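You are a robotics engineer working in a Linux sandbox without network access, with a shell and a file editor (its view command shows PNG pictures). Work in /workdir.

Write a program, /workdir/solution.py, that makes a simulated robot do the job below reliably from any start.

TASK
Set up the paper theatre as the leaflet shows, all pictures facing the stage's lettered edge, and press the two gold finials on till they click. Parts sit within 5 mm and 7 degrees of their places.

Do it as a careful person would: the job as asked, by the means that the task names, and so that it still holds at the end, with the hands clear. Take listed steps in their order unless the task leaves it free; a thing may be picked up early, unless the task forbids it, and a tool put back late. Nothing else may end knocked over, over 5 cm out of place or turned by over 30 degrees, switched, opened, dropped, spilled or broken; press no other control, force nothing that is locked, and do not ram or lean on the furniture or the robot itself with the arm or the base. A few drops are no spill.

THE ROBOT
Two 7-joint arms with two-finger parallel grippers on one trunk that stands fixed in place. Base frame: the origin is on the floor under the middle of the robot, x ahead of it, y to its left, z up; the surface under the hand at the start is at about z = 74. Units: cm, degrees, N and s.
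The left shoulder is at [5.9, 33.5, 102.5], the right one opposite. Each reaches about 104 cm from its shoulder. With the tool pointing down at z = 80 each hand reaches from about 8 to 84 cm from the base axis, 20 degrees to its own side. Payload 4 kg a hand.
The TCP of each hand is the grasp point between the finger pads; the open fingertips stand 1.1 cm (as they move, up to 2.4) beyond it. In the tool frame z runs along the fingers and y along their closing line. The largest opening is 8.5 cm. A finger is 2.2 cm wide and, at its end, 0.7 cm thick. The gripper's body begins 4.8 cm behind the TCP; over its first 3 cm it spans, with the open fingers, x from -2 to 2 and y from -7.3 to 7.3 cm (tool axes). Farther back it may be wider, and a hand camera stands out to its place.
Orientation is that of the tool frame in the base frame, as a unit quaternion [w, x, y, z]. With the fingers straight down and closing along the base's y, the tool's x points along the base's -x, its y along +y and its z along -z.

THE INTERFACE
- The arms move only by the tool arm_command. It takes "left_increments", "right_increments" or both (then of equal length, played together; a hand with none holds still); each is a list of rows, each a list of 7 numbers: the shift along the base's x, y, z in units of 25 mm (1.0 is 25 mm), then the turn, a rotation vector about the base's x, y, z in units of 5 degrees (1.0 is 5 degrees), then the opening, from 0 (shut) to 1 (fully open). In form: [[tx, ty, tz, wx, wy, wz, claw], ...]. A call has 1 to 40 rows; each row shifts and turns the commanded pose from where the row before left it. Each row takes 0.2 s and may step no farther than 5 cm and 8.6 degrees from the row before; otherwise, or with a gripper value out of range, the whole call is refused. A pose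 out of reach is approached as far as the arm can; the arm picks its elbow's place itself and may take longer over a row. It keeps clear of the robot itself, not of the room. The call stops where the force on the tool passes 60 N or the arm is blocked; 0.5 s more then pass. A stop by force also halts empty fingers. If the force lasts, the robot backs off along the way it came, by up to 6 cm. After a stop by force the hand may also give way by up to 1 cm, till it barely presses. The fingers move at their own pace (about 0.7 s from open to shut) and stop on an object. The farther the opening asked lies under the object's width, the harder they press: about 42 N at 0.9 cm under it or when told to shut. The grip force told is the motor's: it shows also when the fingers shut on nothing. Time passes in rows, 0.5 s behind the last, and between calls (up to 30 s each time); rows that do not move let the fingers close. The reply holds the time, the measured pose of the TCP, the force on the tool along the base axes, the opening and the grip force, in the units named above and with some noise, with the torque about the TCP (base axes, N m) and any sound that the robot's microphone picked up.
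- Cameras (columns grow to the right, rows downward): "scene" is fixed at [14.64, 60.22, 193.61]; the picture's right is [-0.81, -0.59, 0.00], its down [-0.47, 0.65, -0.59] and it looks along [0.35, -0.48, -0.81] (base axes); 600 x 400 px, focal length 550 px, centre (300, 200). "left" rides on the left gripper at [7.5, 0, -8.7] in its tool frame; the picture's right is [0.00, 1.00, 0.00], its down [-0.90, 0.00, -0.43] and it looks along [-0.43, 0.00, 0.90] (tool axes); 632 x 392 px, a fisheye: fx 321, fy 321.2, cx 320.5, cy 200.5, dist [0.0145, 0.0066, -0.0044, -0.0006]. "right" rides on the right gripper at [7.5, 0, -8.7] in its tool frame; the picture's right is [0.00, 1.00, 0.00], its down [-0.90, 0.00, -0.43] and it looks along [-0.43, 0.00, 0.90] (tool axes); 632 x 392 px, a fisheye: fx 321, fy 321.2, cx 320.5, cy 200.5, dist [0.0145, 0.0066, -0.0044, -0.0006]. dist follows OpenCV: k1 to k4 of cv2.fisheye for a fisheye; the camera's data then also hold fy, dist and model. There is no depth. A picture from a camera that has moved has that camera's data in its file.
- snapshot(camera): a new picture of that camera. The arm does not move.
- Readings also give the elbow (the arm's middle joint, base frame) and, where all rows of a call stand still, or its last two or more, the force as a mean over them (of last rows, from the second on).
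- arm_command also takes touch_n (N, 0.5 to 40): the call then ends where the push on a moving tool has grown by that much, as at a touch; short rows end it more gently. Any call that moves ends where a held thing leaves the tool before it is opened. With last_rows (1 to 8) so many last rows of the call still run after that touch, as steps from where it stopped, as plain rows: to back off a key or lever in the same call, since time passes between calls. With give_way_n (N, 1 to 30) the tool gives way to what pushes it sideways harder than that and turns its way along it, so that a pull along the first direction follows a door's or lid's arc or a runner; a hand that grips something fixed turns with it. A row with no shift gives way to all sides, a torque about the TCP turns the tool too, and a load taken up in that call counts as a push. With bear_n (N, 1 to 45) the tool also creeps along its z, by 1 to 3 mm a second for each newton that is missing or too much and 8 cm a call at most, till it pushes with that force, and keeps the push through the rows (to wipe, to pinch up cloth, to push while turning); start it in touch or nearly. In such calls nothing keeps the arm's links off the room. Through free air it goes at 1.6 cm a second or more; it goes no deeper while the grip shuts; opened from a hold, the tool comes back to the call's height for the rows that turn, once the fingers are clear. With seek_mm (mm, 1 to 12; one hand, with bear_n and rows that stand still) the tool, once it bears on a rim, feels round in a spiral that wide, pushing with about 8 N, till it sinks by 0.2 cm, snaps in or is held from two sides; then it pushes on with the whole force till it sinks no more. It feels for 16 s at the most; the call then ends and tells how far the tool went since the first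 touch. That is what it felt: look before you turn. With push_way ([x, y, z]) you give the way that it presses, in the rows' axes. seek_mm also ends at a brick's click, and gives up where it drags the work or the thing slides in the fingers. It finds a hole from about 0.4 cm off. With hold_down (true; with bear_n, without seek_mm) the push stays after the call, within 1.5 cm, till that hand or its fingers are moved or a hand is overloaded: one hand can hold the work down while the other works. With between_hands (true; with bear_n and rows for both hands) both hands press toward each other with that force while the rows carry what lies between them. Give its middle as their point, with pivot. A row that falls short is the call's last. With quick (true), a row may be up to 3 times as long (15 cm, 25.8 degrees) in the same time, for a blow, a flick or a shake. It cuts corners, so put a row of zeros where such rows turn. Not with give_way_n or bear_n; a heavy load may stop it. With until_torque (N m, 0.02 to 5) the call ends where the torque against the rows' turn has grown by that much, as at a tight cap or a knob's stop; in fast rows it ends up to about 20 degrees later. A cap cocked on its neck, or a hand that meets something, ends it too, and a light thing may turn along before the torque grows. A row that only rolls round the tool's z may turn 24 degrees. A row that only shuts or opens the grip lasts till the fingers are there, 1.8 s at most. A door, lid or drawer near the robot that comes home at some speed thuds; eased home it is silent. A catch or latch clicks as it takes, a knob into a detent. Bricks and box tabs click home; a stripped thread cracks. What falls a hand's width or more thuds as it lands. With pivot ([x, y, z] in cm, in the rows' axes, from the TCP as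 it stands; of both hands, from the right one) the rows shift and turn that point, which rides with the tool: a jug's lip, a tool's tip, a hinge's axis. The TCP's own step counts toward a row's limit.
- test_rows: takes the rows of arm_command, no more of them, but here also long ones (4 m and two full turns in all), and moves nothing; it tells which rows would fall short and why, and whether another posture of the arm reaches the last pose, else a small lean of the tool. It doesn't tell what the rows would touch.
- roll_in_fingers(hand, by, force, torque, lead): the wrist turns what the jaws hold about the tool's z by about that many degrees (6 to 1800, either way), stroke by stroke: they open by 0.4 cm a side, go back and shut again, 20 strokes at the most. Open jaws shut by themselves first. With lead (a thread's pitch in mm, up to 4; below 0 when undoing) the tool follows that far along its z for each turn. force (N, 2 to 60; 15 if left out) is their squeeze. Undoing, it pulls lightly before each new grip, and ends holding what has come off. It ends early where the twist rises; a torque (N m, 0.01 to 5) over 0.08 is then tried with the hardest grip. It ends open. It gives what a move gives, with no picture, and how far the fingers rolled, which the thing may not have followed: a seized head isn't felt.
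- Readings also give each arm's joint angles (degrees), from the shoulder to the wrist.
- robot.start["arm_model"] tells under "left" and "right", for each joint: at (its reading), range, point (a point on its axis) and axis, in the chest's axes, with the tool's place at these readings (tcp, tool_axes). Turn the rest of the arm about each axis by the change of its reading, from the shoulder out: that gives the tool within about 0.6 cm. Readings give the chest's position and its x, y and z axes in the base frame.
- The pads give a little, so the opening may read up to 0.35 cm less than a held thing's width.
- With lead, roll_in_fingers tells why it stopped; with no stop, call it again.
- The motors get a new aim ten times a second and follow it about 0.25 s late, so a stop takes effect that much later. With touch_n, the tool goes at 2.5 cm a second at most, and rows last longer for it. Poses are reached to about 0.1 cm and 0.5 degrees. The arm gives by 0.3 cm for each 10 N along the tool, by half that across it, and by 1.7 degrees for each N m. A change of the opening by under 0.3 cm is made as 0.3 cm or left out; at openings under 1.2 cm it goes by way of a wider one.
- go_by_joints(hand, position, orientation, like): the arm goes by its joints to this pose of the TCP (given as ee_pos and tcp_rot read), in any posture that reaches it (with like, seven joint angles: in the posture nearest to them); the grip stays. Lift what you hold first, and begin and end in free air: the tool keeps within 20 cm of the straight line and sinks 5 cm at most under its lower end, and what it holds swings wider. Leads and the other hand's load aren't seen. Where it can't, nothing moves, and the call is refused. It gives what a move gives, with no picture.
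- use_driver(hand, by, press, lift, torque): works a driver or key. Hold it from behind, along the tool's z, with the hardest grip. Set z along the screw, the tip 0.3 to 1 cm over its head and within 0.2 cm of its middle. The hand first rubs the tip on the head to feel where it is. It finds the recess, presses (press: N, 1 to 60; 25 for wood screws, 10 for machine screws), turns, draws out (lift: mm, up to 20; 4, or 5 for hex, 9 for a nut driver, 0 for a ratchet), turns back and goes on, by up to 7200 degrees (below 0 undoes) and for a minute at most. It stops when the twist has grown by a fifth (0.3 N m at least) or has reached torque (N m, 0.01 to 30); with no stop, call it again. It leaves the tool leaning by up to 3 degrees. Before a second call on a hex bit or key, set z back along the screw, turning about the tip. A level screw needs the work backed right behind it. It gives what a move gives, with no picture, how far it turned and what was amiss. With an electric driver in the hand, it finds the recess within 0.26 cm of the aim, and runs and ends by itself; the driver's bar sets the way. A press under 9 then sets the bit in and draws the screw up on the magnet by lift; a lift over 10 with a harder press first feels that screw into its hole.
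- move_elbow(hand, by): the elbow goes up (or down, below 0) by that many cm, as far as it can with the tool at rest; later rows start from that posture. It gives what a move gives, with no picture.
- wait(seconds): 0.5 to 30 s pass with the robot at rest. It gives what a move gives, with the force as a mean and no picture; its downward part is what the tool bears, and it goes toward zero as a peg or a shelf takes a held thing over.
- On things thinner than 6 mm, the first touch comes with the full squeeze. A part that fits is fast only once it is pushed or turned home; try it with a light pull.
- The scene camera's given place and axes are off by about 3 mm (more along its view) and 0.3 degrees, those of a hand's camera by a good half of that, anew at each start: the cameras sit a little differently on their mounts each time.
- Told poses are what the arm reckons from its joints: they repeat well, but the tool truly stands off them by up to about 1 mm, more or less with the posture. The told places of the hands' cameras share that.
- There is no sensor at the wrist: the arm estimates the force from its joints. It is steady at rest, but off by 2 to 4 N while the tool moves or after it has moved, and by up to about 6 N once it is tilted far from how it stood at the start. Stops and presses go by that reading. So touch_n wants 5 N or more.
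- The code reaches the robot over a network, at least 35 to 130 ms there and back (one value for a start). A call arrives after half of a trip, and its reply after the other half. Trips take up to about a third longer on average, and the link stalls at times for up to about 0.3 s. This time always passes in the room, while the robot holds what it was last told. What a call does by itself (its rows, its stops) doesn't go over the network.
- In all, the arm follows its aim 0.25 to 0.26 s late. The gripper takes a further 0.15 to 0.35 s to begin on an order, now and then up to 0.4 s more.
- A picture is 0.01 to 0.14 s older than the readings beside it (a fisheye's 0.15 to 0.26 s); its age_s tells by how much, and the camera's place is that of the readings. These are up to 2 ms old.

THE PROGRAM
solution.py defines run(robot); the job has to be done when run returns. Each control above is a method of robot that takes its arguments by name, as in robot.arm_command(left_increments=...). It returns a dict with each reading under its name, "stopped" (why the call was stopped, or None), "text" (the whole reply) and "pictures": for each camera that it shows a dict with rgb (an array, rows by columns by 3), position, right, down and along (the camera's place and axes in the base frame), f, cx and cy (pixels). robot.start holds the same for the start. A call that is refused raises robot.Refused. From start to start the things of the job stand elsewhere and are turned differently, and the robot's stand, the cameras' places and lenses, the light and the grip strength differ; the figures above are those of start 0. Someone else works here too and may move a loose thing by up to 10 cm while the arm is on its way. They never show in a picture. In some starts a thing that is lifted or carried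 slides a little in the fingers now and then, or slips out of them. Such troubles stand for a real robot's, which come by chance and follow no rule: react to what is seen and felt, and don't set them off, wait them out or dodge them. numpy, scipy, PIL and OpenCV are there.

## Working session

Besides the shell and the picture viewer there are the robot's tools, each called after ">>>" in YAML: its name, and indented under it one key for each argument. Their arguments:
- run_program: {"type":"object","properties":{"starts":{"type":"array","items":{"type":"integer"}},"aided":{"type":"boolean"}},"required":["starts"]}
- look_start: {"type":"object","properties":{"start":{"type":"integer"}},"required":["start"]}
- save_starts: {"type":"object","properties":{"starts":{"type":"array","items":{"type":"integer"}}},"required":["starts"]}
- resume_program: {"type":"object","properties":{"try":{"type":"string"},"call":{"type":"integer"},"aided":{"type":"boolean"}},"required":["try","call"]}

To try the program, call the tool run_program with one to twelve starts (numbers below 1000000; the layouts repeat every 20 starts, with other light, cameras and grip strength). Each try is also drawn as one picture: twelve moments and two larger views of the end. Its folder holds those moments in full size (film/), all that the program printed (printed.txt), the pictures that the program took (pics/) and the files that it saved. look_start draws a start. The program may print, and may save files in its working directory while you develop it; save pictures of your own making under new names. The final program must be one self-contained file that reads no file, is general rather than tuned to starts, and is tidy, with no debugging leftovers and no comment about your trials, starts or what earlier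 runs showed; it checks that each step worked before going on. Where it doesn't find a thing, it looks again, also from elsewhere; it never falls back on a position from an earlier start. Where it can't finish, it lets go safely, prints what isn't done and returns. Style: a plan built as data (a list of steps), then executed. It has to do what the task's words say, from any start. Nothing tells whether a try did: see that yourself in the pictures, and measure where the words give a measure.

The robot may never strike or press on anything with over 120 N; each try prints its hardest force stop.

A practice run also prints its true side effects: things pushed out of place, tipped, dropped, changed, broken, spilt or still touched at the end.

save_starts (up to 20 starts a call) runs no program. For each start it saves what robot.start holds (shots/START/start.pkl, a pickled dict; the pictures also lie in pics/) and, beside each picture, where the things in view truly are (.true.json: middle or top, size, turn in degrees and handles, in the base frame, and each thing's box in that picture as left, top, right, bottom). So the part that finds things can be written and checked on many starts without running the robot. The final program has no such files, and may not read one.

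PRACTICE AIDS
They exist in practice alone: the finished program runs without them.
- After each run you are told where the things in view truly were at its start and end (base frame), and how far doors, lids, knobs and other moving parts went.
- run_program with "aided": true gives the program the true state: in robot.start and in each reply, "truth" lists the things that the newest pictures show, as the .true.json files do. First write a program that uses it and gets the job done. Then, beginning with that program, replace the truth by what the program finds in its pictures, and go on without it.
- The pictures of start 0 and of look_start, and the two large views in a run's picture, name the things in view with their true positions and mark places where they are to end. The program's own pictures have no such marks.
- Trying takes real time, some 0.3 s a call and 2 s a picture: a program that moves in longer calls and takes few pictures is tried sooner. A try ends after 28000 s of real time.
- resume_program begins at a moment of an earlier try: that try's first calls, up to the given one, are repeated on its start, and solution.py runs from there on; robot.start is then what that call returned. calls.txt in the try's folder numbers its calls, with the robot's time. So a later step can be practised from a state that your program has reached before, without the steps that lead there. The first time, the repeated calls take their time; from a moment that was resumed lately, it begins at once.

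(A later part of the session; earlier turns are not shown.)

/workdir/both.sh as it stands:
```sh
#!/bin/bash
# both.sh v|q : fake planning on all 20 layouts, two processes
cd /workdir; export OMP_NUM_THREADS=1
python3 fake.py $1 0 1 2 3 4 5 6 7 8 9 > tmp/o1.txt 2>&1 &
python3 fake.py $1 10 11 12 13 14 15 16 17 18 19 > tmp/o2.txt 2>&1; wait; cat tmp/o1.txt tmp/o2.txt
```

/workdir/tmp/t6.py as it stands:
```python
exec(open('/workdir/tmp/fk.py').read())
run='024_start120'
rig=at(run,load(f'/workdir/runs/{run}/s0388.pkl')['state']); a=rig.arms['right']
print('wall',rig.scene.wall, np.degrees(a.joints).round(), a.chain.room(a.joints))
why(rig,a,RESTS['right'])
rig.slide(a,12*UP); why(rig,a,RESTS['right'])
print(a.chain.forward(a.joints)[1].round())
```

```bash
cd /workdir; cat src/g_skills.py | tail -n +251; cat src/h_plan.py
```

```text
def gather(rig, part):
    """Picks a fallen part up with the nearer hand, or else the other one; gives that arm."""
    for arm in sorted(rig.arms.values(), key=lambda arm: norm(arm.chain.shoulder - part.pose[:3, 3])):
        rig.rest(rig.other(arm))
        hold = first_reachable(rig, arm, holds_on_fallen(rig, arm, part)[:40], 4.0)
        if hold is not None:
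            pick_up(rig, arm, part, hold)
            return arm
    raise Trouble(f"no hand finds a grip on the fallen {part.name}")


def offers(arm):
    """Tool poses at which the hand holds its load about upright in front of the robot, the easiest first."""
    side, rated = arm.side, []
    for (x, y, z), yaw, slant in product(((40, 0, 97), (42, -6, 100), (46, 0, 105)), range(0, 360, 15), range(-45, 46, 15)):
        tool = turn(2, yaw) @ turn(1, slant) @ inverse(arm.carried)
        tool[:3, 3] = x, side * y, z
        tilt, lean = np.abs(aim_of(tool)[4:])
        if tilt < 100 and lean < 50 and side * tool[1, 2] < 0 and arm.chain.ease(tool) > 12:
            rated.append((abs(slant) / 15 + lean / 30 + x / 8 + side * tool[1, 2] - min(arm.chain.ease(tool), 30) / 15, tool))
    return [tool for _, tool in sorted(rated, key=lambda entry: entry[0])]


def hand_over(rig, giver):
    """The other hand takes the load by a grip that suits its place, else so that it can hand it back; gives that arm."""
    part, taker, tools = giver.load, rig.other(giver), offers(giver)
    rig.set_opening(taker, part.thickness + PLAY)
    for attempt in range(4):
        rig.go(giver, *tools[:30])
        fit = fit_pose(part.all_edges, giver.tool @ giver.carried, [rig.snapshot(giver)], (0.2, 0.1, 0.2, 3, 4, 1))
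        if fit.share > 0.5:
            giver.carried = inverse(giver.tool) @ fit.pose
        part.put(giver.tool @ giver.carried)
        try:
            hold = choose_hold(rig, taker, part, holds_on(rig, taker, part))
            if hold is None and attempt > 1:
                hold = first_reachable(rig, taker, holds_on_fallen(rig, taker, part)[:40], 4.0)
            if hold is not None:
                seize(rig, taker, part, hold)
                giver.load = None
                rig.set_opening(giver, min(giver.opening + PLAY, 8.5))
                rig.slide(giver, -7 * giver.tool[:3, 2])
                rig.rest(giver)
                return taker
        finally:
            part.put(None)
        tools = [tool for tool in tools if gap(tool, giver.tool)[1] > 25]
    raise Trouble(f"the {part.name} can't be handed over")


def set_part(rig, hand, name):
    scene, part = rig.scene, rig.scene.parts[name]
    arm = next((arm for arm in rig.arms.values() if arm.load is part), rig.arms[hand])
    if part.base is None and arm.load is None:
        find_fallen(rig, part)
        part.lost_at = apply(part.pose, part.focus)[:2]
        if in_place(scene, part, part.pose):
            return part.put(part.pose, scene.stage)
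        arm = gather(rig, part)
    rig.rest(rig.other(arm))
    if part.base in scene.boards:
        take(rig, arm, part)
    if arm.load is part:
        for _ in range(2):
            if suits_place(rig, arm):
                break
            arm = hand_over(rig, arm)
        if part.lost_at is not None:
            inspect_load(rig, arm)
        insert(rig, arm)
        let_go(rig, arm, scene.stage)
    confirm(rig, arm, part)


def sight_posts(rig, hand):
    """The posts have play in their holes: sees from two sides how each of them leans."""
    arm, stage = rig.arms[hand], rig.scene.stage
    rig.rest(rig.other(arm))
    for post in map(rig.scene.parts.get, POSTS):
        views = list(islice(views_of(rig, arm, post, (-45, 45, -110, 110), 48, 20), 2))
        for view in views[-1:]:
            track(rig, stage, view)
        pose = measure(rig, post, views, rig.scene.place_of(post), post.leeway)
        if pose is None:
            raise Trouble(f"the {post.name} doesn't stand in its place")
        post.put(pose, stage)


# ---------------------------------------------------------------- the finials

def find_finial(rig, arm, part):
    """Finds a loose finial, and sees from close by how it lies."""
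    searches = iter(FINIAL_SEARCH)
    while part.pose is None:
        aim = next(searches, None)
        if aim is None:
            raise Trouble(f"the {part.name} is nowhere to be seen")
        hover(rig, arm, aim)
        spot_finials(rig, [rig.snapshot(arm)])
    sides = views_of(rig, arm, part, (-50, 40, 130, -140, -95, 85) if part.pose[0, 3] > 45 else (-110, 150, 70, -60), 58, 17)
    views = list(islice(sides, 1))
    known = part.pose
    spot_finials(rig, views)
    part.put(known if part.pose is None else part.pose)
    views += islice(sides, 1)
    part.put(measure_finial(rig, part, views, part.pose[:3, 3]) if views else None)
    if part.pose is None:
        raise Trouble(f"the {part.name} isn't where it was seen")


def askew(grip, most_tilt):
    """How far from plumb a finial held so stays, with the tool tilted by up to so much and its camera on top."""
    x, y, z = -grip[2, :3]
    slant = np.degrees(np.arctan2(x, z))
    return np.hypot(wrap(slant - np.clip(slant, -most_tilt, 10)), np.degrees(np.arcsin(y)))


def holds_on_ball(rig, arm, part):
    """The ways to take a finial however it lies; first those by which it can be stood up."""
    obstacles, socket, holds = rig.obstacles(arm, part), -part.pose[:3, 2], []
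    bearing = np.degrees(np.arctan2(socket[1], socket[0]))
    for swerve, tilt in product((-8, 8, *range(0, 360, 20)), (-30, -15, 0, 8, 16, 24, 32)):
        at_ball = tool_pose((*part.pose[:3, 3], bearing + swerve, tilt, 0))
        ease = arm.chain.ease(at_ball)
        if arm.chain.spare(raised(at_ball, LIFT + 2)) < LEAST_SPARE + 0.1 or ease < 6:
            continue
        x, y, z = socket @ at_ball[:3, :3]
        opening = 2 * max(BALL_RADIUS, BALL_HEIGHT * abs(y) + COLLAR_RADIUS * np.hypot(x, z)) + PLAY
        for beyond, aside in ((0.7, 0), (0.5, 0), (0.35, 0), (0.5, 0.55), (0.5, -0.55), (0.2, 0)):
            take = at_ball @ shift(aside, 0, beyond - fingertip(part.thickness))
            if obstacles.clearance(take, opening) > TIGHT + 0.03:
                grip = inverse(part.pose) @ take
                merit = 4 * min(beyond, 0.6) - 2 * abs(aside) - 3 * abs(y) + min(ease / 30, 1) - abs(tilt) / 60
                stands = askew(grip, STANDING_TILT) < MOST_ASKEW - 1
                holds.append(Hold(merit + stands * (4 - askew(grip, STANDING_TILT - 10) / 15), take, grip, opening))
                break
    return sorted(holds, key=lambda hold: -hold.merit)


def take_finial(rig, arm, part):
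    """Picks a finial up; if it stands upright, so that it can go on to its peg."""
    rig.set_opening(arm, 8.5)
    find_finial(rig, arm, part)
    hold = choose_hold(rig, arm, part, holds_on(rig, arm, part)) if part.pose[2, 2] > 0.99 else None
    hold = hold or first_reachable(rig, arm, holds_on_ball(rig, arm, part))
    if hold is None:
        raise Trouble(f"the {arm.hand} hand finds no grip for the {part.name}")
    pick_up(rig, arm, part, hold)


def set_down(rig, arm):
    """Stands the load on free table, or else lays it there pointing the way that the next grip on a finial needs."""
    part, chain, obstacles, options = arm.load, arm.chain, rig.obstacles(arm), []
    fingers, others = Gripper.at(part.thickness).points, bulk_of(rig.scene.standing() + rig.scene.slabs)
    spots = [spot for spot in np.array(FREE_SPOTS) if others.distance(spot[None] + UP) > 4.5]
    for yaw, tilt in product(range(0, 360, 12), range(-STANDING_TILT, 31, 6)):
        tool = tool_pose((0, 0, 0, yaw, tilt, 0))
        pose = tool @ arm.carried
        lean, bearing = np.degrees([np.arccos(np.clip(pose[2, 2], -1, 1)), np.arctan2(pose[1, 2], pose[0, 2])])
        rests = 9 - lean / 6 if lean < MOST_ASKEW else -abs(lean - 92) / 10 - abs(bearing) / 40
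        rests -= max(-tilt - 30, 0) * max(abs(wrap(yaw)) - 25, 0) / 500
        resting = apply(pose, part.points)[:, 2].min()
        lowest = min(resting, apply(tool, fingers)[:, 2].min() - 0.12)
        for spot in spots if resting - lowest < 0.35 else ():
            put = shift(*spot - (*pose[:2, 3], lowest)) @ tool
            if chain.ease(put) > 10:
                options.append((rests + min(chain.ease(put) / 15, 1.5) - abs(tilt) / 100, put))
    puts = (put for _, put in sorted(options, key=lambda option: -option[0])
            if obstacles.clearance(put, part.thickness + PLAY) > 0.1)
    rig.go(arm, *(raised(put, LIFT) for put in islice(puts, 150)))
    rig.slide(arm, (0.03 - LIFT) * UP, 0.4, touch_n=8)
    let_go(rig, arm, None)
    rig.slide(arm, LIFT * UP)


def grip_for_peg(rig, arm, part):
    """Takes a finial, and sets it down and takes it anew till the grip suits its peg."""
    for _ in range(5):
        if arm.load is None:
            take_finial(rig, arm, part)
        if askew(inverse(arm.carried), 45) < 3 and suits_place(rig, arm):
            return
        set_down(rig, arm)
    raise Trouble(f"no grip on the {part.name} suits its peg")


def press_on_top(rig, arm, part):
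    """Pushes a finial that sits on its peg down with the shut fingertips."""
    rig.back_off(arm)
    rig.set_opening(arm, 0.0)
    yaw, obstacles = aim_of(arm.tool)[3], rig.obstacles(arm)
    tools = (tool_pose((*part.pose[:3, 3] + 0.8 * UP, yaw + swerve, tilt, 0)) @ shift(z=-BALL_RADIUS - fingertip(0))
             for tilt, swerve in product((0, -10, -20, -30), (0, -40, 40, -80, 80, -130, 130, 180)))
    rig.go(arm, *(tool for tool in tools if arm.chain.spare(tool) > 2 and obstacles.clearance(tool, 0) > TIGHT))
    rig.press(arm, 36)
    rig.slide(arm, 2 * UP)


def press_finial(rig, hand, name):
    arm, part = rig.arms[hand], rig.scene.parts[name]
    rig.rest(rig.other(arm))
    if part.base is not rig.scene.stage:
        grip_for_peg(rig, arm, part)
        part.clicks_before = rig.clicks
        insert(rig, arm)
        rig.press(arm, 24)
        let_go(rig, arm, rig.scene.stage)
    confirm(rig, arm, part)
    if rig.clicks == part.clicks_before:
        press_on_top(rig, arm, part)
        confirm(rig, arm, part)
    if rig.clicks == part.clicks_before:
        raise Trouble(f"the {name} hasn't clicked")


STANDING_TILT, MOST_ASKEW = 72, 21
FREE_SPOTS = [(x, y, TABLE_Z) for x, y in product((36, 32, 40), (-28, -22, -34, -40))]
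FINIAL_SEARCH = [(x, y, 100, yaw, tilt, 0) for x, y, yaw, tilt in
                 ((58, -32, 0, 0), (72, -36, 0, 15), (58, -42, 60, 0), (66, -18, -60, 0), (42, -28, 0, 0), (44, 0, 0, 0), (66, 10, 0, 10))]


# ---------------------------------------------------------------- the job

def check_theatre(rig):
    """Looks at each part once more; one view shows several. The posts stand if the arch is in its place."""
    unsure = [part for part in rig.scene.parts.values() if part.name not in POSTS]
    while unsure:
        part = unsure[0]
        arm = rig.arms["left" if part.pose[1, 3] > 0 else "right"]
        rig.rest(rig.other(arm))
        for view in views_in_stage(rig, arm, part, 26):
            unsure = [other for other in unsure if not seen_in_place(rig, other, view)]
            if part not in unsure:
                break
        else:
            raise Trouble(f"the {part.name} isn't seen in its place")


def clear_hands(rig):
    """Sets down what a hand may still hold, and draws both hands back."""
    for arm in rig.arms.values():
        if arm.load is not None:
            with suppress(Trouble):
                set_down(rig, arm)
        if arm.load is not None:
            rig.slide(arm, (TABLE_Z - arm.tool[2, 3]) * UP, 0.5, touch_n=6)
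            let_go(rig, arm, None)
        rig.back_off(arm)
    for arm in rig.arms.values():
        rig.rest(arm)


PLAN = [
    ("look the table over", survey),
    ("calibrate the right camera", calibrate, "right"),
    ("calibrate the left camera", calibrate, "left"),
    ("set the cottage", set_part, "left", "cottage"),
    ("set the fir tree", set_part, "left", "fir tree"),
    ("set the apple tree", set_part, "right", "apple tree"),
    ("set the backdrop", set_part, "left", "backdrop"),
    ("set the tulip", set_part, "left", "tulip"),
    ("set the sunflower", set_part, "left", "sunflower"),
    ("set the pink flower", set_part, "right", "pink flower"),
    ("set the toadstool", set_part, "left", "toadstool"),
    ("set the snail", set_part, "right", "snail"),
    ("set the first post", set_part, "right", "first post"),
    ("set the second post", set_part, "right", "second post"),
    ("see how the posts lean", sight_posts, "right"),
    ("set the arch", set_part, "right", "arch"),
    ("press the first finial on", press_finial, "right", "first finial"),
    ("press the second finial on", press_finial, "right", "second finial"),
    ("check the theatre", check_theatre),
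    ("clear the hands", clear_hands),
]
ATTEMPTS = 6


def carry_out(rig, action, arguments):
    """Does one step; after trouble it backs off, looks the table over and takes the step up again."""
    for attempt in range(ATTEMPTS):
        try:
            if attempt:
                for arm in rig.arms.values():
                    rig.back_off(arm)
                survey(rig)
            action(rig, *arguments)
            return True
        except Trouble as trouble:
            print(f"Trouble: {trouble}.")
    return False


def run(robot):
    rig = Rig(robot)
    for index, (_, action, *arguments) in enumerate(PLAN):
        if not carry_out(rig, action, arguments):
            with suppress(Trouble):
                clear_hands(rig)
            print(f"Not done: {'; '.join(words for words, *_ in PLAN[index:-1])}.")
            return
    print("The theatre is set up.")
```

```bash
cd /workdir; timeout 400 python3 tmp/t6.py 2>&1 | tail -30
```

```text
wall -61.5 [ -4.  44.  24.  91. -22.  49. -28.] 42.9
from [ 54.9 -49.4  80.6 115.6  -0.1  -0.1] J [ -4.  44.  24.  91. -22.  49. -28.] clear 1.02 link 4.6 to [ 39. -36. 105. -60.   0.   0.] clear 2.0 spare 26.3
  twist 0 (array([ -5.,   4.,   0., 102.,   0.,  74., 125.]), 43, np.float64(18.0))
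  twist -15 (array([-19.,   4., -15., 101.,   1.,  74., 124.]), 43, np.float64(18.0))
  twist 15 (array([  9.,   4.,  15., 102.,  -1.,  74., 127.]), 43, np.float64(18.0))
   lllYlYYlYYlYYYlYYlYYYYlYYYYYlYYYYYlYYYYYYYYY 
from [ 54.9 -49.4  92.6 115.6  -0.1  -0.1] J [ -2.  35.  27.  83. -17.  65. -32.] clear 1.02 link 4.6 to [ 39. -36. 105. -60.   0.   0.] clear 2.0 spare 26.3
  twist 0 (array([ -5.,   4.,   0., 102.,   0.,  74., 125.]), 43, np.float64(18.0))
  twist -15 (array([-19.,   4., -15., 101.,   1.,  74., 124.]), 43, np.float64(18.0))
  twist 15 (array([  9.,   4.,  15., 102.,  -1.,  74., 127.]), 43, np.float64(18.0))
   lllYlYYlYYlYYYlYYlYYYYlYYYYYlYYYYYYYYYYY 
[[  6. -33.  90.]
 [  6. -34. 102.]
 [ 18. -35. 120.]
 [ 30. -35. 137.]
 [ 47. -44. 128.]
 [ 55. -49. 124.]
 [ 55. -49. 107.]]
```

```bash
cd /workdir; ./build.sh src/z_debug.py; (./both.sh q > tmp/both.txt 2>&1 &) ; cat sm.sh; cat lg.sh; cat tmp/why.py
```

```text
#!/bin/bash
# sm.sh NNN : troubles of each run of that number
for d in /workdir/runs/$1_*; do echo "== $(basename $d) $(tail -1 $d/log.txt | cut -c1-40) $(grep -h 'Not done\|set up\.' $d/printed.txt | cut -c1-60)"; grep -h "TROUBLE\|REFUSED\|Traceback" $d/log.txt | grep -v "can't get a view" | cut -c1-110; done
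#!/bin/bash
# lg.sh run from to : compact log
awk -v a=$2 -v b=$3 '{n=substr($0,2,3)+0} n>=a && n<=b' /workdir/runs/$1/log.txt | grep -v "snapshot" | sed "s/{'stopped in.*STOP/STOP/; s/  */ /g; s/\[ /[/g; s/ \]/]/g; s/E \[[^]]*\]//; s/'touch_n': /t/" | cut -c1-${4:-165}
def why(rig,arm,goal,most=3):
    P=Planner(arm,rig.obstacles(arm),arm.opening,arm.load_points()); c=arm.chain; ob=P.obstacles
    print('from',aim_of(arm.tool),'J',np.degrees(arm.joints).round(),'clear',round(P.clearance(arm.tool),2),'link',round(ob.link_room(c.forward(arm.joints)[1]),1),'to',aim_of(goal),'clear',round(P.clearance(goal),2),'spare',round(c.spare(goal),1))
    for tw in TWISTS[:most]:
        q=c.posture(goal,tw); print('  twist',tw,None if q is None else (np.degrees(q).round(),round(c.room(q)),round(ob.link_room(c.forward(q)[1]),1)))
    q=P.posture(goal,8)
    if q is None: return
    s=''
    for up in (0,):
        for out,back in detours(aim_of(arm.tool),aim_of(goal)):
            a=P.glide(arm.joints,out,min(TIGHT,P.clearance(arm.tool)-.05),ROOMY); b=P.glide(q,back,TIGHT,ROOMY)
            s+='x' if not a and not b else 'o' if not a else 'b' if not b else 's' if c.spare(b[0][-1])<1.5 else 'Y' if P.can_leap(a[1],b[1]) else 'l'
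        s+=' '
    print('  ',s)
```

>>> run_program:
  starts: [120,121,126,127,128,130,131,132,133,134]
  aided: true

```text
start 120: the program ran to its end; ended at 1021 s after 491 calls; force stops 0; side effects: none; picture: runs/026_start120/film.png
truly, at the start (base frame, cm): theatre stage middle [62.5, -2.2, 75.5], turned 176.0 degrees; sky backdrop cut-out middle [72.8, 27.1, 82.6], turned -86.0 degrees; apple tree cut-out middle [73.7, -29.7, 80.7], turned -109.0 degrees; cottage cut-out middle [65.3, 20.0, 79.5], turned -86.0 degrees; fir tree cut-out middle [64.5, 31.0, 80.8], turned -86.0 degrees; pink flower cut-out middle [65.8, -27.0, 78.9], turned -109.0 degrees; sunflower cut-out middle [57.6, 28.9, 78.9], turned -86.0 degrees; tulip cut-out middle [58.4, 18.5, 78.8], turned -86.0 degrees; toadstool cut-out middle [51.2, 21.4, 77.2], turned -86.0 degrees; snail cut-out middle [57.8, -24.2, 77.1], turned -109.0 degrees; theatre post middle [72.2, -38.8, 83.9], turned -109.0 degrees; theatre post middle [65.6, -36.5, 83.9], turned -109.0 degrees; theatre arch middle [59.8, -42.7, 79.1], turned 161.0 degrees; gold finial middle [78.1, -31.6, 76.6], turned -38.0 degrees; gold finial middle [66.3, -52.6, 75.2], turned -74.0 degrees; arch parts board middle [62.5, -34.8, 75.4], turned -109.0 degrees
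truly, at the end (base frame, cm): theatre stage middle [62.5, -2.2, 75.5], turned 176.0 degrees; sky backdrop cut-out middle [61.9, -10.7, 84.0], turned 176.0 degrees; apple tree cut-out middle [69.4, -7.0, 82.1], turned 176.0 degrees; cottage cut-out middle [62.2, -6.6, 80.9], turned 177.0 degrees; fir tree cut-out middle [55.0, -6.1, 82.2], turned 177.0 degrees; pink flower cut-out middle [69.3, -2.4, 80.3], turned 176.0 degrees; sunflower cut-out middle [55.7, -1.8, 80.3], turned 176.0 degrees; tulip cut-out middle [62.5, -2.2, 80.2], turned 176.0 degrees; toadstool cut-out middle [58.5, 2.7, 78.6], turned 176.0 degrees; snail cut-out middle [67.0, 2.2, 78.5], turned 177.0 degrees; theatre post middle [75.4, 4.8, 84.3], turned -83.0 degrees; theatre post middle [50.5, 6.4, 84.3], turned -104.0 degrees; theatre arch middle [63.0, 5.6, 93.9], turned 177.0 degrees; gold finial middle [50.5, 6.4, 93.9], turned -25.0 degrees; gold finial middle [75.4, 4.8, 93.9], turned 49.0 degrees; arch parts board middle [62.5, -34.8, 75.4], turned -109.0 degrees
Trouble: the tulip slipped out of the fingers.
Trouble: the first finial slipped out of the fingers.
The theatre is set up.
[491  1021] END cpu 127

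start 121: the program ran to its end; ended at 753 s after 349 calls; force stops 0; side effects: none; picture: runs/026_start121/film.png
truly, at the start (base frame, cm): theatre stage middle [61.8, 0.5, 75.5], turned 12.0 degrees; sky backdrop cut-out middle [73.6, 32.2, 82.6], turned -97.0 degrees; apple tree cut-out middle [70.7, -27.5, 80.7], turned -87.0 degrees; cottage cut-out middle [64.9, 26.7, 79.5], turned -97.0 degrees; fir tree cut-out middle [66.2, 37.7, 80.8], turned -97.0 degrees; pink flower cut-out middle [62.4, -28.0, 78.9], turned -87.0 degrees; sunflower cut-out middle [59.1, 37.0, 78.9], turned -97.0 degrees; tulip cut-out middle [57.8, 26.6, 78.8], turned -97.0 degrees; toadstool cut-out middle [51.3, 30.9, 77.2], turned -97.0 degrees; snail cut-out middle [53.9, -28.5, 77.1], turned -87.0 degrees; theatre post middle [72.9, -36.4, 83.9], turned -87.0 degrees; theatre post middle [65.9, -36.8, 83.9], turned -87.0 degrees; theatre arch middle [62.8, -44.8, 79.1], turned -177.0 degrees; gold finial middle [50.8, -26.4, 76.6], turned -16.0 degrees; gold finial middle [71.8, -18.7, 75.0], turned 7.0 degrees; slotted scenery board middle [62.7, 33.6, 74.8], turned -97.0 degrees
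truly, at the end (base frame, cm): theatre stage middle [61.8, 0.5, 75.5], turned 12.0 degrees; sky backdrop cut-out middle [60.2, 8.5, 84.0], turned 12.0 degrees; apple tree cut-out middle [53.9, 3.3, 82.1], turned 12.0 degrees; cottage cut-out middle [61.0, 4.7, 80.9], turned 12.0 degrees; fir tree cut-out middle [68.0, 6.2, 82.2], turned 11.0 degrees; pink flower cut-out middle [40.0, -33.0, 74.1], turned 0.0 degrees; sunflower cut-out middle [68.5, 1.8, 80.3], turned 11.0 degrees; tulip cut-out middle [61.8, 0.6, 80.2], turned 12.0 degrees; toadstool cut-out middle [51.3, 30.9, 77.2], turned -97.0 degrees; snail cut-out middle [53.9, -28.5, 77.1], turned -87.0 degrees; theatre post middle [72.9, -36.4, 83.9], turned -87.0 degrees; theatre post middle [65.9, -36.8, 83.9], turned -87.0 degrees; theatre arch middle [62.8, -44.8, 79.1], turned -177.0 degrees; gold finial middle [50.7, -26.4, 76.6], turned -16.0 degrees; gold finial middle [71.8, -18.7, 75.0], turned 7.0 degrees; arch parts board middle [62.3, -36.5, 75.4], turned -87.0 degrees
Trouble: the pink flower can't be handed over.
Trouble: the pink flower can't be handed over.
Trouble: the pink flower can't be handed over.
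Trouble: the pink flower can't be handed over.
Trouble: the pink flower can't be handed over.
Trouble: the pink flower can't be handed over.
Not done: set the pink flower; set the toadstool; set the snail; set the first post; set the second post; see how the posts lean; set the arch; press the first finial on; press the second finial on; check the theatre.
[349   753] END cpu 94

start 126: the program ran to its end; ended at 1278 s after 582 calls; force stops 0; side effects: none; picture: runs/026_start126/film.png
truly, at the start (base frame, cm): theatre stage middle [59.3, -0.3, 75.5], turned 95.0 degrees; sky backdrop cut-out middle [78.9, 34.3, 82.6], turned -91.0 degrees; apple tree cut-out middle [72.7, -25.3, 80.7], turned -91.0 degrees; cottage cut-out middle [70.8, 27.9, 79.5], turned -91.0 degrees; fir tree cut-out middle [71.0, 38.9, 80.8], turned -91.0 degrees; pink flower cut-out middle [64.3, -25.2, 78.9], turned -91.0 degrees; sunflower cut-out middle [64.0, 37.5, 78.9], turned -91.0 degrees; tulip cut-out middle [63.8, 27.0, 78.8], turned -91.0 degrees; toadstool cut-out middle [56.9, 30.6, 77.2], turned -91.0 degrees; snail cut-out middle [55.8, -25.2, 77.1], turned -91.0 degrees; theatre post middle [74.3, -34.3, 83.9], turned -91.0 degrees; theatre post middle [67.3, -34.3, 83.9], turned -91.0 degrees; theatre arch middle [63.7, -42.1, 79.1], turned 179.0 degrees; gold finial middle [59.2, -21.1, 76.6], turned -159.0 degrees; gold finial middle [66.1, -46.4, 76.6], turned -143.0 degrees; slotted scenery board middle [67.9, 34.4, 74.8], turned -91.0 degrees
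truly, at the end (base frame, cm): theatre stage middle [59.3, -0.3, 75.5], turned 95.0 degrees; sky backdrop cut-out middle [51.1, -1.1, 84.0], turned 95.0 degrees; apple tree cut-out middle [55.6, -7.9, 82.1], turned 95.0 degrees; cottage cut-out middle [54.9, -0.7, 80.9], turned 95.0 degrees; fir tree cut-out middle [54.3, 6.5, 82.2], turned 95.0 degrees; pink flower cut-out middle [59.9, -7.0, 80.3], turned 95.0 degrees; sunflower cut-out middle [58.7, 6.4, 80.3], turned 95.0 degrees; tulip cut-out middle [59.3, -0.3, 80.2], turned 95.0 degrees; toadstool cut-out middle [63.5, 4.3, 78.6], turned 95.0 degrees; snail cut-out middle [64.3, -4.0, 78.5], turned 95.0 degrees; theatre post middle [68.2, -12.1, 84.3], turned -66.0 degrees; theatre post middle [65.9, 12.9, 84.3], turned -124.0 degrees; theatre arch middle [67.1, 0.4, 93.9], turned 95.0 degrees; gold finial middle [66.0, 12.9, 93.9], turned -139.0 degrees; gold finial middle [68.2, -12.1, 93.9], turned -93.0 degrees; arch parts board middle [63.8, -33.7, 75.4], turned -90.0 degrees
Trouble: the right arm fell short.
Trouble: the second finial isn't seen in its place.
Trouble: the second finial isn't where it was seen.
Trouble: the second finial isn't where it was seen.
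Trouble: the right hand has no free way.
Trouble: the right hand has no free way.
Not done: press the second finial on; check the theatre.
[582  1278] END cpu 90

start 127: the program ran to its end; ended at 1106 s after 525 calls; force stops 0; side effects: none; picture: runs/026_start127/film.png
truly, at the start (base frame, cm): theatre stage middle [63.3, -2.0, 75.5], turned -97.0 degrees; sky backdrop cut-out middle [71.5, 32.8, 82.6], turned -89.0 degrees; apple tree cut-out middle [74.1, -24.0, 80.7], turned -90.0 degrees; cottage cut-out middle [63.6, 26.2, 79.5], turned -89.0 degrees; fir tree cut-out middle [63.5, 37.2, 80.8], turned -89.0 degrees; pink flower cut-out middle [65.8, -24.0, 78.9], turned -90.0 degrees; sunflower cut-out middle [56.5, 35.6, 78.9], turned -89.0 degrees; tulip cut-out middle [56.6, 25.1, 78.8], turned -89.0 degrees; toadstool cut-out middle [49.6, 28.6, 77.2], turned -89.0 degrees; snail cut-out middle [57.3, -24.0, 77.1], turned -90.0 degrees; theatre post middle [75.8, -33.0, 83.9], turned -90.0 degrees; theatre post middle [68.8, -33.0, 83.9], turned -90.0 degrees; theatre arch middle [65.3, -40.8, 79.1], turned 180.0 degrees; gold finial middle [52.8, -26.4, 76.6], turned 129.0 degrees; slotted scenery board middle [60.5, 32.7, 74.8], turned -89.0 degrees; arch parts board middle [65.3, -32.5, 75.4], turned -90.0 degrees
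truly, at the end (base frame, cm): theatre stage middle [63.3, -2.0, 75.5], turned -97.0 degrees; sky backdrop cut-out middle [71.2, -3.0, 84.0], turned -97.0 degrees; apple tree cut-out middle [68.5, 4.6, 82.1], turned -97.0 degrees; cottage cut-out middle [67.8, -2.5, 80.9], turned -97.0 degrees; fir tree cut-out middle [66.7, -9.7, 82.2], turned -97.0 degrees; pink flower cut-out middle [64.1, 4.8, 80.3], turned -97.0 degrees; sunflower cut-out middle [62.4, -8.7, 80.3], turned -97.0 degrees; tulip cut-out middle [63.3, -1.9, 80.2], turned -98.0 degrees; toadstool cut-out middle [58.2, -5.6, 78.6], turned -97.0 degrees; snail cut-out middle [59.2, 2.8, 78.5], turned -97.0 degrees; theatre post middle [57.1, 11.4, 84.3], turned -36.0 degrees; theatre post middle [54.0, -13.4, 84.3], turned -80.0 degrees; theatre arch middle [55.6, -1.0, 93.9], turned -97.0 degrees; gold finial middle [57.1, 11.4, 93.9], turned 44.0 degrees; gold finial middle [54.0, -13.4, 93.9], turned 104.0 degrees; slotted scenery board middle [60.5, 32.7, 74.8], turned -89.0 degrees
Trouble: the right hand finds no grip for the second finial.
Trouble: the right hand finds no grip for the second finial.
Trouble: the right hand finds no grip for the second finial.
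Trouble: the right hand finds no grip for the second finial.
Trouble: the second finial slipped out of the fingers.
The theatre is set up.
[525  1106] END cpu 97

start 128: the program ran to its end; ended at 793 s after 400 calls; force stops 0; side effects: none; picture: runs/026_start128/film.png
truly, at the start (base frame, cm): theatre stage middle [62.4, -1.9, 75.5], turned -12.0 degrees; sky backdrop cut-out middle [76.1, 33.1, 82.6], turned -91.0 degrees; apple tree cut-out middle [71.6, -26.6, 80.7], turned -94.0 degrees; cottage cut-out middle [68.0, 26.8, 79.5], turned -91.0 degrees; fir tree cut-out middle [68.2, 37.8, 80.8], turned -91.0 degrees; pink flower cut-out middle [63.3, -26.0, 78.9], turned -94.0 degrees; sunflower cut-out middle [61.2, 36.4, 78.9], turned -91.0 degrees; tulip cut-out middle [61.0, 26.0, 78.8], turned -91.0 degrees; toadstool cut-out middle [54.0, 29.6, 77.2], turned -91.0 degrees; snail cut-out middle [54.8, -25.3, 77.1], turned -94.0 degrees; theatre post middle [72.5, -35.7, 83.9], turned -94.0 degrees; theatre post middle [65.5, -35.2, 83.9], turned -94.0 degrees; theatre arch middle [61.4, -42.7, 79.1], turned 176.0 degrees; gold finial middle [49.5, -46.5, 76.7], turned -117.0 degrees; gold finial middle [59.5, -18.6, 75.3], turned 98.0 degrees; arch parts board middle [62.1, -34.4, 75.4], turned -94.0 degrees
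truly, at the end (base frame, cm): theatre stage middle [62.4, -1.9, 75.5], turned -12.0 degrees; sky backdrop cut-out middle [64.1, 6.1, 84.0], turned -12.0 degrees; apple tree cut-out middle [56.2, 3.8, 82.1], turned -12.0 degrees; cottage cut-out middle [63.3, 2.3, 80.9], turned -12.0 degrees; fir tree cut-out middle [70.3, 0.9, 82.2], turned -12.0 degrees; pink flower cut-out middle [55.7, -0.4, 80.3], turned -12.0 degrees; sunflower cut-out middle [69.0, -3.4, 80.3], turned -12.0 degrees; tulip cut-out middle [62.4, -2.0, 80.2], turned -12.0 degrees; toadstool cut-out middle [65.5, -7.3, 78.6], turned -12.0 degrees; snail cut-out middle [57.3, -5.6, 78.5], turned -12.0 degrees; theatre post middle [48.5, -7.1, 84.3], turned -91.0 degrees; theatre post middle [72.9, -12.2, 84.3], turned -32.0 degrees; theatre arch middle [60.7, -9.6, 93.9], turned -12.0 degrees; gold finial middle [72.9, -12.2, 93.9], turned -159.0 degrees; gold finial middle [48.5, -7.1, 93.9], turned 133.0 degrees; arch parts board middle [62.1, -34.4, 75.4], turned -95.0 degrees
The theatre is set up.
[400   793] END cpu 58

start 130: the program ran to its end; ended at 931 s after 469 calls; force stops 0; side effects: none; picture: runs/026_start130/film.png
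truly, at the start (base frame, cm): theatre stage middle [60.2, -2.5, 75.5], turned 1.0 degrees; sky backdrop cut-out middle [73.6, 26.6, 82.6], turned -102.0 degrees; apple tree cut-out middle [69.6, -27.0, 80.7], turned -99.0 degrees; cottage cut-out middle [64.4, 21.9, 79.5], turned -102.0 degrees; fir tree cut-out middle [66.7, 32.7, 80.8], turned -102.0 degrees; pink flower cut-out middle [61.4, -25.7, 78.9], turned -99.0 degrees; sunflower cut-out middle [59.6, 32.7, 78.9], turned -102.0 degrees; tulip cut-out middle [57.4, 22.4, 78.8], turned -102.0 degrees; toadstool cut-out middle [51.3, 27.3, 77.2], turned -102.0 degrees; snail cut-out middle [53.0, -24.4, 77.1], turned -99.0 degrees; theatre post middle [69.8, -36.2, 83.9], turned -99.0 degrees; theatre post middle [62.9, -35.1, 83.9], turned -99.0 degrees; theatre arch middle [58.2, -42.2, 79.1], turned 171.0 degrees; gold finial middle [74.7, -31.5, 76.6], turned 159.0 degrees; gold finial middle [55.4, -31.2, 76.6], turned 156.0 degrees; slotted scenery board middle [62.8, 28.9, 74.8], turned -102.0 degrees
truly, at the end (base frame, cm): theatre stage middle [60.2, -2.5, 75.5], turned 1.0 degrees; sky backdrop cut-out middle [60.0, 5.7, 84.0], turned 1.0 degrees; apple tree cut-out middle [52.9, 1.5, 82.1], turned 1.0 degrees; cottage cut-out middle [60.2, 1.9, 80.9], turned 1.0 degrees; fir tree cut-out middle [67.4, 2.0, 82.2], turned 1.0 degrees; pink flower cut-out middle [53.4, -2.6, 80.3], turned 1.0 degrees; sunflower cut-out middle [67.0, -2.4, 80.3], turned 1.0 degrees; tulip cut-out middle [60.3, -2.5, 80.2], turned 1.0 degrees; toadstool cut-out middle [64.6, -7.0, 78.6], turned 1.0 degrees; snail cut-out middle [56.2, -7.2, 78.5], turned 1.0 degrees; theatre post middle [47.9, -10.6, 84.3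], turned -38.0 degrees; theatre post middle [72.9, -10.1, 84.3], turned -18.0 degrees; theatre arch middle [60.4, -10.3, 93.9], turned 1.0 degrees; gold finial middle [47.9, -10.6, 93.9], turned -59.0 degrees; gold finial middle [72.9, -10.1, 93.9], turned -150.0 degrees; arch parts board middle [59.6, -34.0, 75.4], turned -99.0 degrees
The theatre is set up.
[469   931] END cpu 67

start 131: the program ran to its end; ended at 379 s after 202 calls; force stops 0; side effects: none; picture: runs/026_start131/film.png
truly, at the start (base frame, cm): theatre stage middle [66.6, 2.3, 75.5], turned -91.0 degrees; sky backdrop cut-out middle [75.3, 37.2, 82.6], turned -94.0 degrees; apple tree cut-out middle [73.0, -20.8, 80.7], turned -89.0 degrees; cottage cut-out middle [66.9, 31.3, 79.5], turned -94.0 degrees; fir tree cut-out middle [67.6, 42.3, 80.8], turned -94.0 degrees; pink flower cut-out middle [64.7, -20.9, 78.9], turned -89.0 degrees; sunflower cut-out middle [60.5, 41.3, 78.9], turned -94.0 degrees; tulip cut-out middle [59.8, 30.8, 78.8], turned -94.0 degrees; toadstool cut-out middle [53.1, 34.8, 77.2], turned -94.0 degrees; snail cut-out middle [56.2, -21.1, 77.1], turned -89.0 degrees; theatre post middle [74.8, -29.8, 83.9], turned -89.0 degrees; theatre post middle [67.8, -29.9, 83.9], turned -89.0 degrees; theatre arch middle [64.4, -37.7, 79.1], turned -179.0 degrees; gold finial middle [69.3, -18.6, 76.6], turned 75.0 degrees; gold finial middle [61.6, -21.5, 76.6], turned 42.0 degrees; slotted scenery board middle [64.3, 38.0, 74.8], turned -94.0 degrees
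truly, at the end (base frame, cm): theatre stage middle [66.6, 2.3, 75.5], turned -91.0 degrees; sky backdrop cut-out middle [75.1, 2.1, 84.0], turned -91.0 degrees; apple tree cut-out middle [70.8, 9.4, 82.1], turned -91.0 degrees; cottage cut-out middle [70.9, 2.2, 80.9], turned -91.0 degrees; fir tree cut-out middle [70.8, -5.0, 82.2], turned -91.0 degrees; pink flower cut-out middle [64.7, -20.9, 78.9], turned -89.0 degrees; sunflower cut-out middle [66.4, -4.5, 80.3], turned -91.0 degrees; tulip cut-out middle [66.5, 2.3, 80.2], turned -91.0 degrees; toadstool cut-out middle [53.1, 34.8, 77.2], turned -94.0 degrees; snail cut-out middle [56.2, -21.0, 77.1], turned -89.0 degrees; theatre post middle [74.8, -29.8, 83.9], turned -89.0 degrees; theatre post middle [67.8, -29.9, 83.9], turned -89.0 degrees; theatre arch middle [64.4, -37.7, 79.1], turned -179.0 degrees; gold finial middle [69.3, -18.6, 76.6], turned 75.0 degrees; gold finial middle [61.6, -21.5, 76.6], turned 42.0 degrees; slotted scenery board middle [64.3, 38.0, 74.8], turned -94.0 degrees
Trouble: the right hand finds no grip for the pink flower.
Trouble: the right hand finds no grip for the pink flower.
Trouble: the right hand finds no grip for the pink flower.
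Trouble: the right hand finds no grip for the pink flower.
Trouble: the right hand finds no grip for the pink flower.
Trouble: the right hand finds no grip for the pink flower.
Not done: set the pink flower; set the toadstool; set the snail; set the first post; set the second post; see how the posts lean; set the arch; press the first finial on; press the second finial on; check the theatre.
[202   379] END cpu 46

start 132: the program ran to its end; ended at 880 s after 441 calls; force stops 0; side effects: none; picture: runs/026_start132/film.png
truly, at the start (base frame, cm): theatre stage middle [57.1, -0.5, 75.5], turned 8.0 degrees; sky backdrop cut-out middle [75.8, 31.8, 82.6], turned -90.0 degrees; apple tree cut-out middle [73.4, -29.7, 80.7], turned -101.0 degrees; cottage cut-out middle [67.7, 25.4, 79.5], turned -90.0 degrees; fir tree cut-out middle [67.8, 36.4, 80.8], turned -90.0 degrees; pink flower cut-out middle [65.2, -28.1, 78.9], turned -101.0 degrees; sunflower cut-out middle [60.8, 34.9, 78.9], turned -90.0 degrees; tulip cut-out middle [60.7, 24.4, 78.8], turned -90.0 degrees; toadstool cut-out middle [53.8, 27.9, 77.2], turned -90.0 degrees; snail cut-out middle [56.9, -26.4, 77.1], turned -101.0 degrees; theatre post middle [73.2, -38.9, 83.9], turned -101.0 degrees; theatre post middle [66.4, -37.5, 83.9], turned -101.0 degrees; theatre arch middle [61.4, -44.4, 79.1], turned 169.0 degrees; gold finial middle [59.8, -31.8, 76.6], turned -59.0 degrees; gold finial middle [70.8, -27.0, 76.6], turned 144.0 degrees; arch parts board middle [63.0, -36.3, 75.4], turned -101.0 degrees
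truly, at the end (base frame, cm): theatre stage middle [57.1, -0.5, 75.5], turned 8.0 degrees; sky backdrop cut-out middle [56.1, 7.5, 84.0], turned 8.0 degrees; apple tree cut-out middle [49.4, 2.8, 82.1], turned 8.0 degrees; cottage cut-out middle [56.5, 3.8, 80.9], turned 8.0 degrees; fir tree cut-out middle [63.8, 4.5, 82.2], turned 8.0 degrees; pink flower cut-out middle [50.4, -1.5, 80.3], turned 8.0 degrees; sunflower cut-out middle [63.8, 0.3, 80.3], turned 7.0 degrees; tulip cut-out middle [57.1, -0.6, 80.2], turned 8.0 degrees; toadstool cut-out middle [61.9, -4.6, 78.6], turned 8.0 degrees; snail cut-out middle [53.6, -5.7, 78.5], turned 8.0 degrees; theatre post middle [45.8, -10.0, 84.3], turned -71.0 degrees; theatre post middle [70.5, -6.7, 84.3], turned -74.0 degrees; theatre arch middle [58.2, -8.3, 93.9], turned 8.0 degrees; gold finial middle [70.5, -6.7, 93.9], turned -133.0 degrees; gold finial middle [45.8, -10.0, 93.9], turned -72.0 degrees; arch parts board middle [63.1, -36.3, 75.4], turned -102.0 degrees
The theatre is set up.
[441   880] END cpu 63

start 133: the program ran to its end; ended at 938 s after 438 calls; force stops 0; side effects: none; picture: runs/026_start133/film.png
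truly, at the start (base frame, cm): theatre stage middle [64.8, 0.4, 75.5], turned 11.0 degrees; sky backdrop cut-out middle [76.0, 31.1, 82.6], turned -95.0 degrees; apple tree cut-out middle [70.4, -26.5, 80.7], turned -92.0 degrees; cottage cut-out middle [67.5, 25.3, 79.5], turned -95.0 degrees; fir tree cut-out middle [68.4, 36.2, 80.8], turned -95.0 degrees; pink flower cut-out middle [62.1, -26.2, 78.9], turned -92.0 degrees; sunflower cut-out middle [61.3, 35.3, 78.9], turned -95.0 degrees; tulip cut-out middle [60.4, 24.9, 78.8], turned -95.0 degrees; toadstool cut-out middle [53.8, 29.0, 77.2], turned -95.0 degrees; snail cut-out middle [53.6, -25.9, 77.1], turned -92.0 degrees; theatre post middle [71.8, -35.5, 83.9], turned -92.0 degrees; theatre post middle [64.8, -35.3, 83.9], turned -92.0 degrees; theatre arch middle [61.0, -43.0, 79.1], turned 178.0 degrees; gold finial middle [59.9, -16.8, 75.0], turned -159.0 degrees; gold finial middle [64.8, -27.6, 76.6], turned 149.0 degrees; arch parts board middle [61.3, -34.7, 75.4], turned -92.0 degrees
truly, at the end (base frame, cm): theatre stage middle [64.8, 0.4, 75.5], turned 11.0 degrees; sky backdrop cut-out middle [63.4, 8.1, 84.0], turned 11.0 degrees; apple tree cut-out middle [56.9, 3.1, 82.1], turned 11.0 degrees; cottage cut-out middle [64.0, 4.7, 80.9], turned 11.0 degrees; fir tree cut-out middle [71.1, 6.0, 82.2], turned 11.0 degrees; pink flower cut-out middle [58.1, -0.8, 80.3], turned 11.0 degrees; sunflower cut-out middle [71.5, 1.6, 80.3], turned 11.0 degrees; tulip cut-out middle [64.8, 0.4, 80.2], turned 11.0 degrees; toadstool cut-out middle [69.8, -3.4, 78.6], turned 11.0 degrees; snail cut-out middle [61.5, -4.9, 78.5], turned 11.0 degrees; theatre post middle [53.9, -9.6, 84.3], turned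 -28.0 degrees; theatre post middle [78.5, -5.0, 84.3], turned -8.0 degrees; theatre arch middle [66.2, -7.3, 93.9], turned 10.0 degrees; gold finial middle [78.5, -5.0, 93.9], turned -1.0 degrees; gold finial middle [54.0, -9.6, 93.9], turned 178.0 degrees; arch parts board middle [61.2, -34.7, 75.4], turned -92.0 degrees
Trouble: the right hand finds no grip for the first post.
The theatre is set up.
[438   938] END cpu 83

start 134: the program ran to its end; ended at 985 s after 484 calls; force stops 0; side effects: none; picture: runs/026_start134/film.png
truly, at the start (base frame, cm): theatre stage middle [62.1, 2.4, 75.5], turned -87.0 degrees; sky backdrop cut-out middle [70.7, 38.9, 82.6], turned -78.0 degrees; apple tree cut-out middle [73.0, -22.9, 80.7], turned -94.0 degrees; cottage cut-out middle [64.1, 31.0, 79.5], turned -78.0 degrees; fir tree cut-out middle [61.9, 41.7, 80.8], turned -78.0 degrees; pink flower cut-out middle [64.7, -22.3, 78.9], turned -94.0 degrees; sunflower cut-out middle [55.3, 38.9, 78.9], turned -78.0 degrees; tulip cut-out middle [57.4, 28.6, 78.8], turned -78.0 degrees; toadstool cut-out middle [49.9, 30.6, 77.2], turned -78.0 degrees; snail cut-out middle [56.2, -21.7, 77.1], turned -94.0 degrees; theatre post middle [73.9, -32.0, 83.9], turned -94.0 degrees; theatre post middle [67.0, -31.5, 83.9], turned -94.0 degrees; theatre arch middle [62.9, -39.0, 79.1], turned 176.0 degrees; gold finial middle [58.8, -28.6, 76.6], turned 136.0 degrees; gold finial middle [87.3, -35.4, 75.0], turned 118.0 degrees; slotted scenery board middle [59.9, 36.7, 74.8], turned -78.0 degrees
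truly, at the end (base frame, cm): theatre stage middle [62.1, 2.4, 75.5], turned -87.0 degrees; sky backdrop cut-out middle [70.2, 2.8, 84.0], turned -87.0 degrees; apple tree cut-out middle [66.1, 9.8, 82.1], turned -87.0 degrees; cottage cut-out middle [66.4, 2.7, 80.9], turned -87.0 degrees; fir tree cut-out middle [66.8, -4.5, 82.2], turned -87.0 degrees; pink flower cut-out middle [61.7, 9.2, 80.3], turned -87.0 degrees; sunflower cut-out middle [62.4, -4.4, 80.3], turned -87.0 degrees; tulip cut-out middle [62.0, 2.4, 80.2], turned -87.0 degrees; toadstool cut-out middle [57.7, -2.0, 78.6], turned -87.0 degrees; snail cut-out middle [57.2, 6.3, 78.5], turned -87.0 degrees; theatre post middle [53.6, 14.6, 84.3], turned -28.0 degrees; theatre post middle [54.8, -10.5, 84.3], turned -69.0 degrees; theatre arch middle [54.2, 2.1, 93.9], turned -87.0 degrees; gold finial middle [54.8, -10.5, 93.9], turned -73.0 degrees; gold finial middle [53.6, 14.6, 93.9], turned 50.0 degrees; slotted scenery board middle [59.9, 36.8, 74.8], turned -78.0 degrees
Trouble: the sunflower slipped out of the fingers.
The theatre is set up.
[484   985] END cpu 79
```

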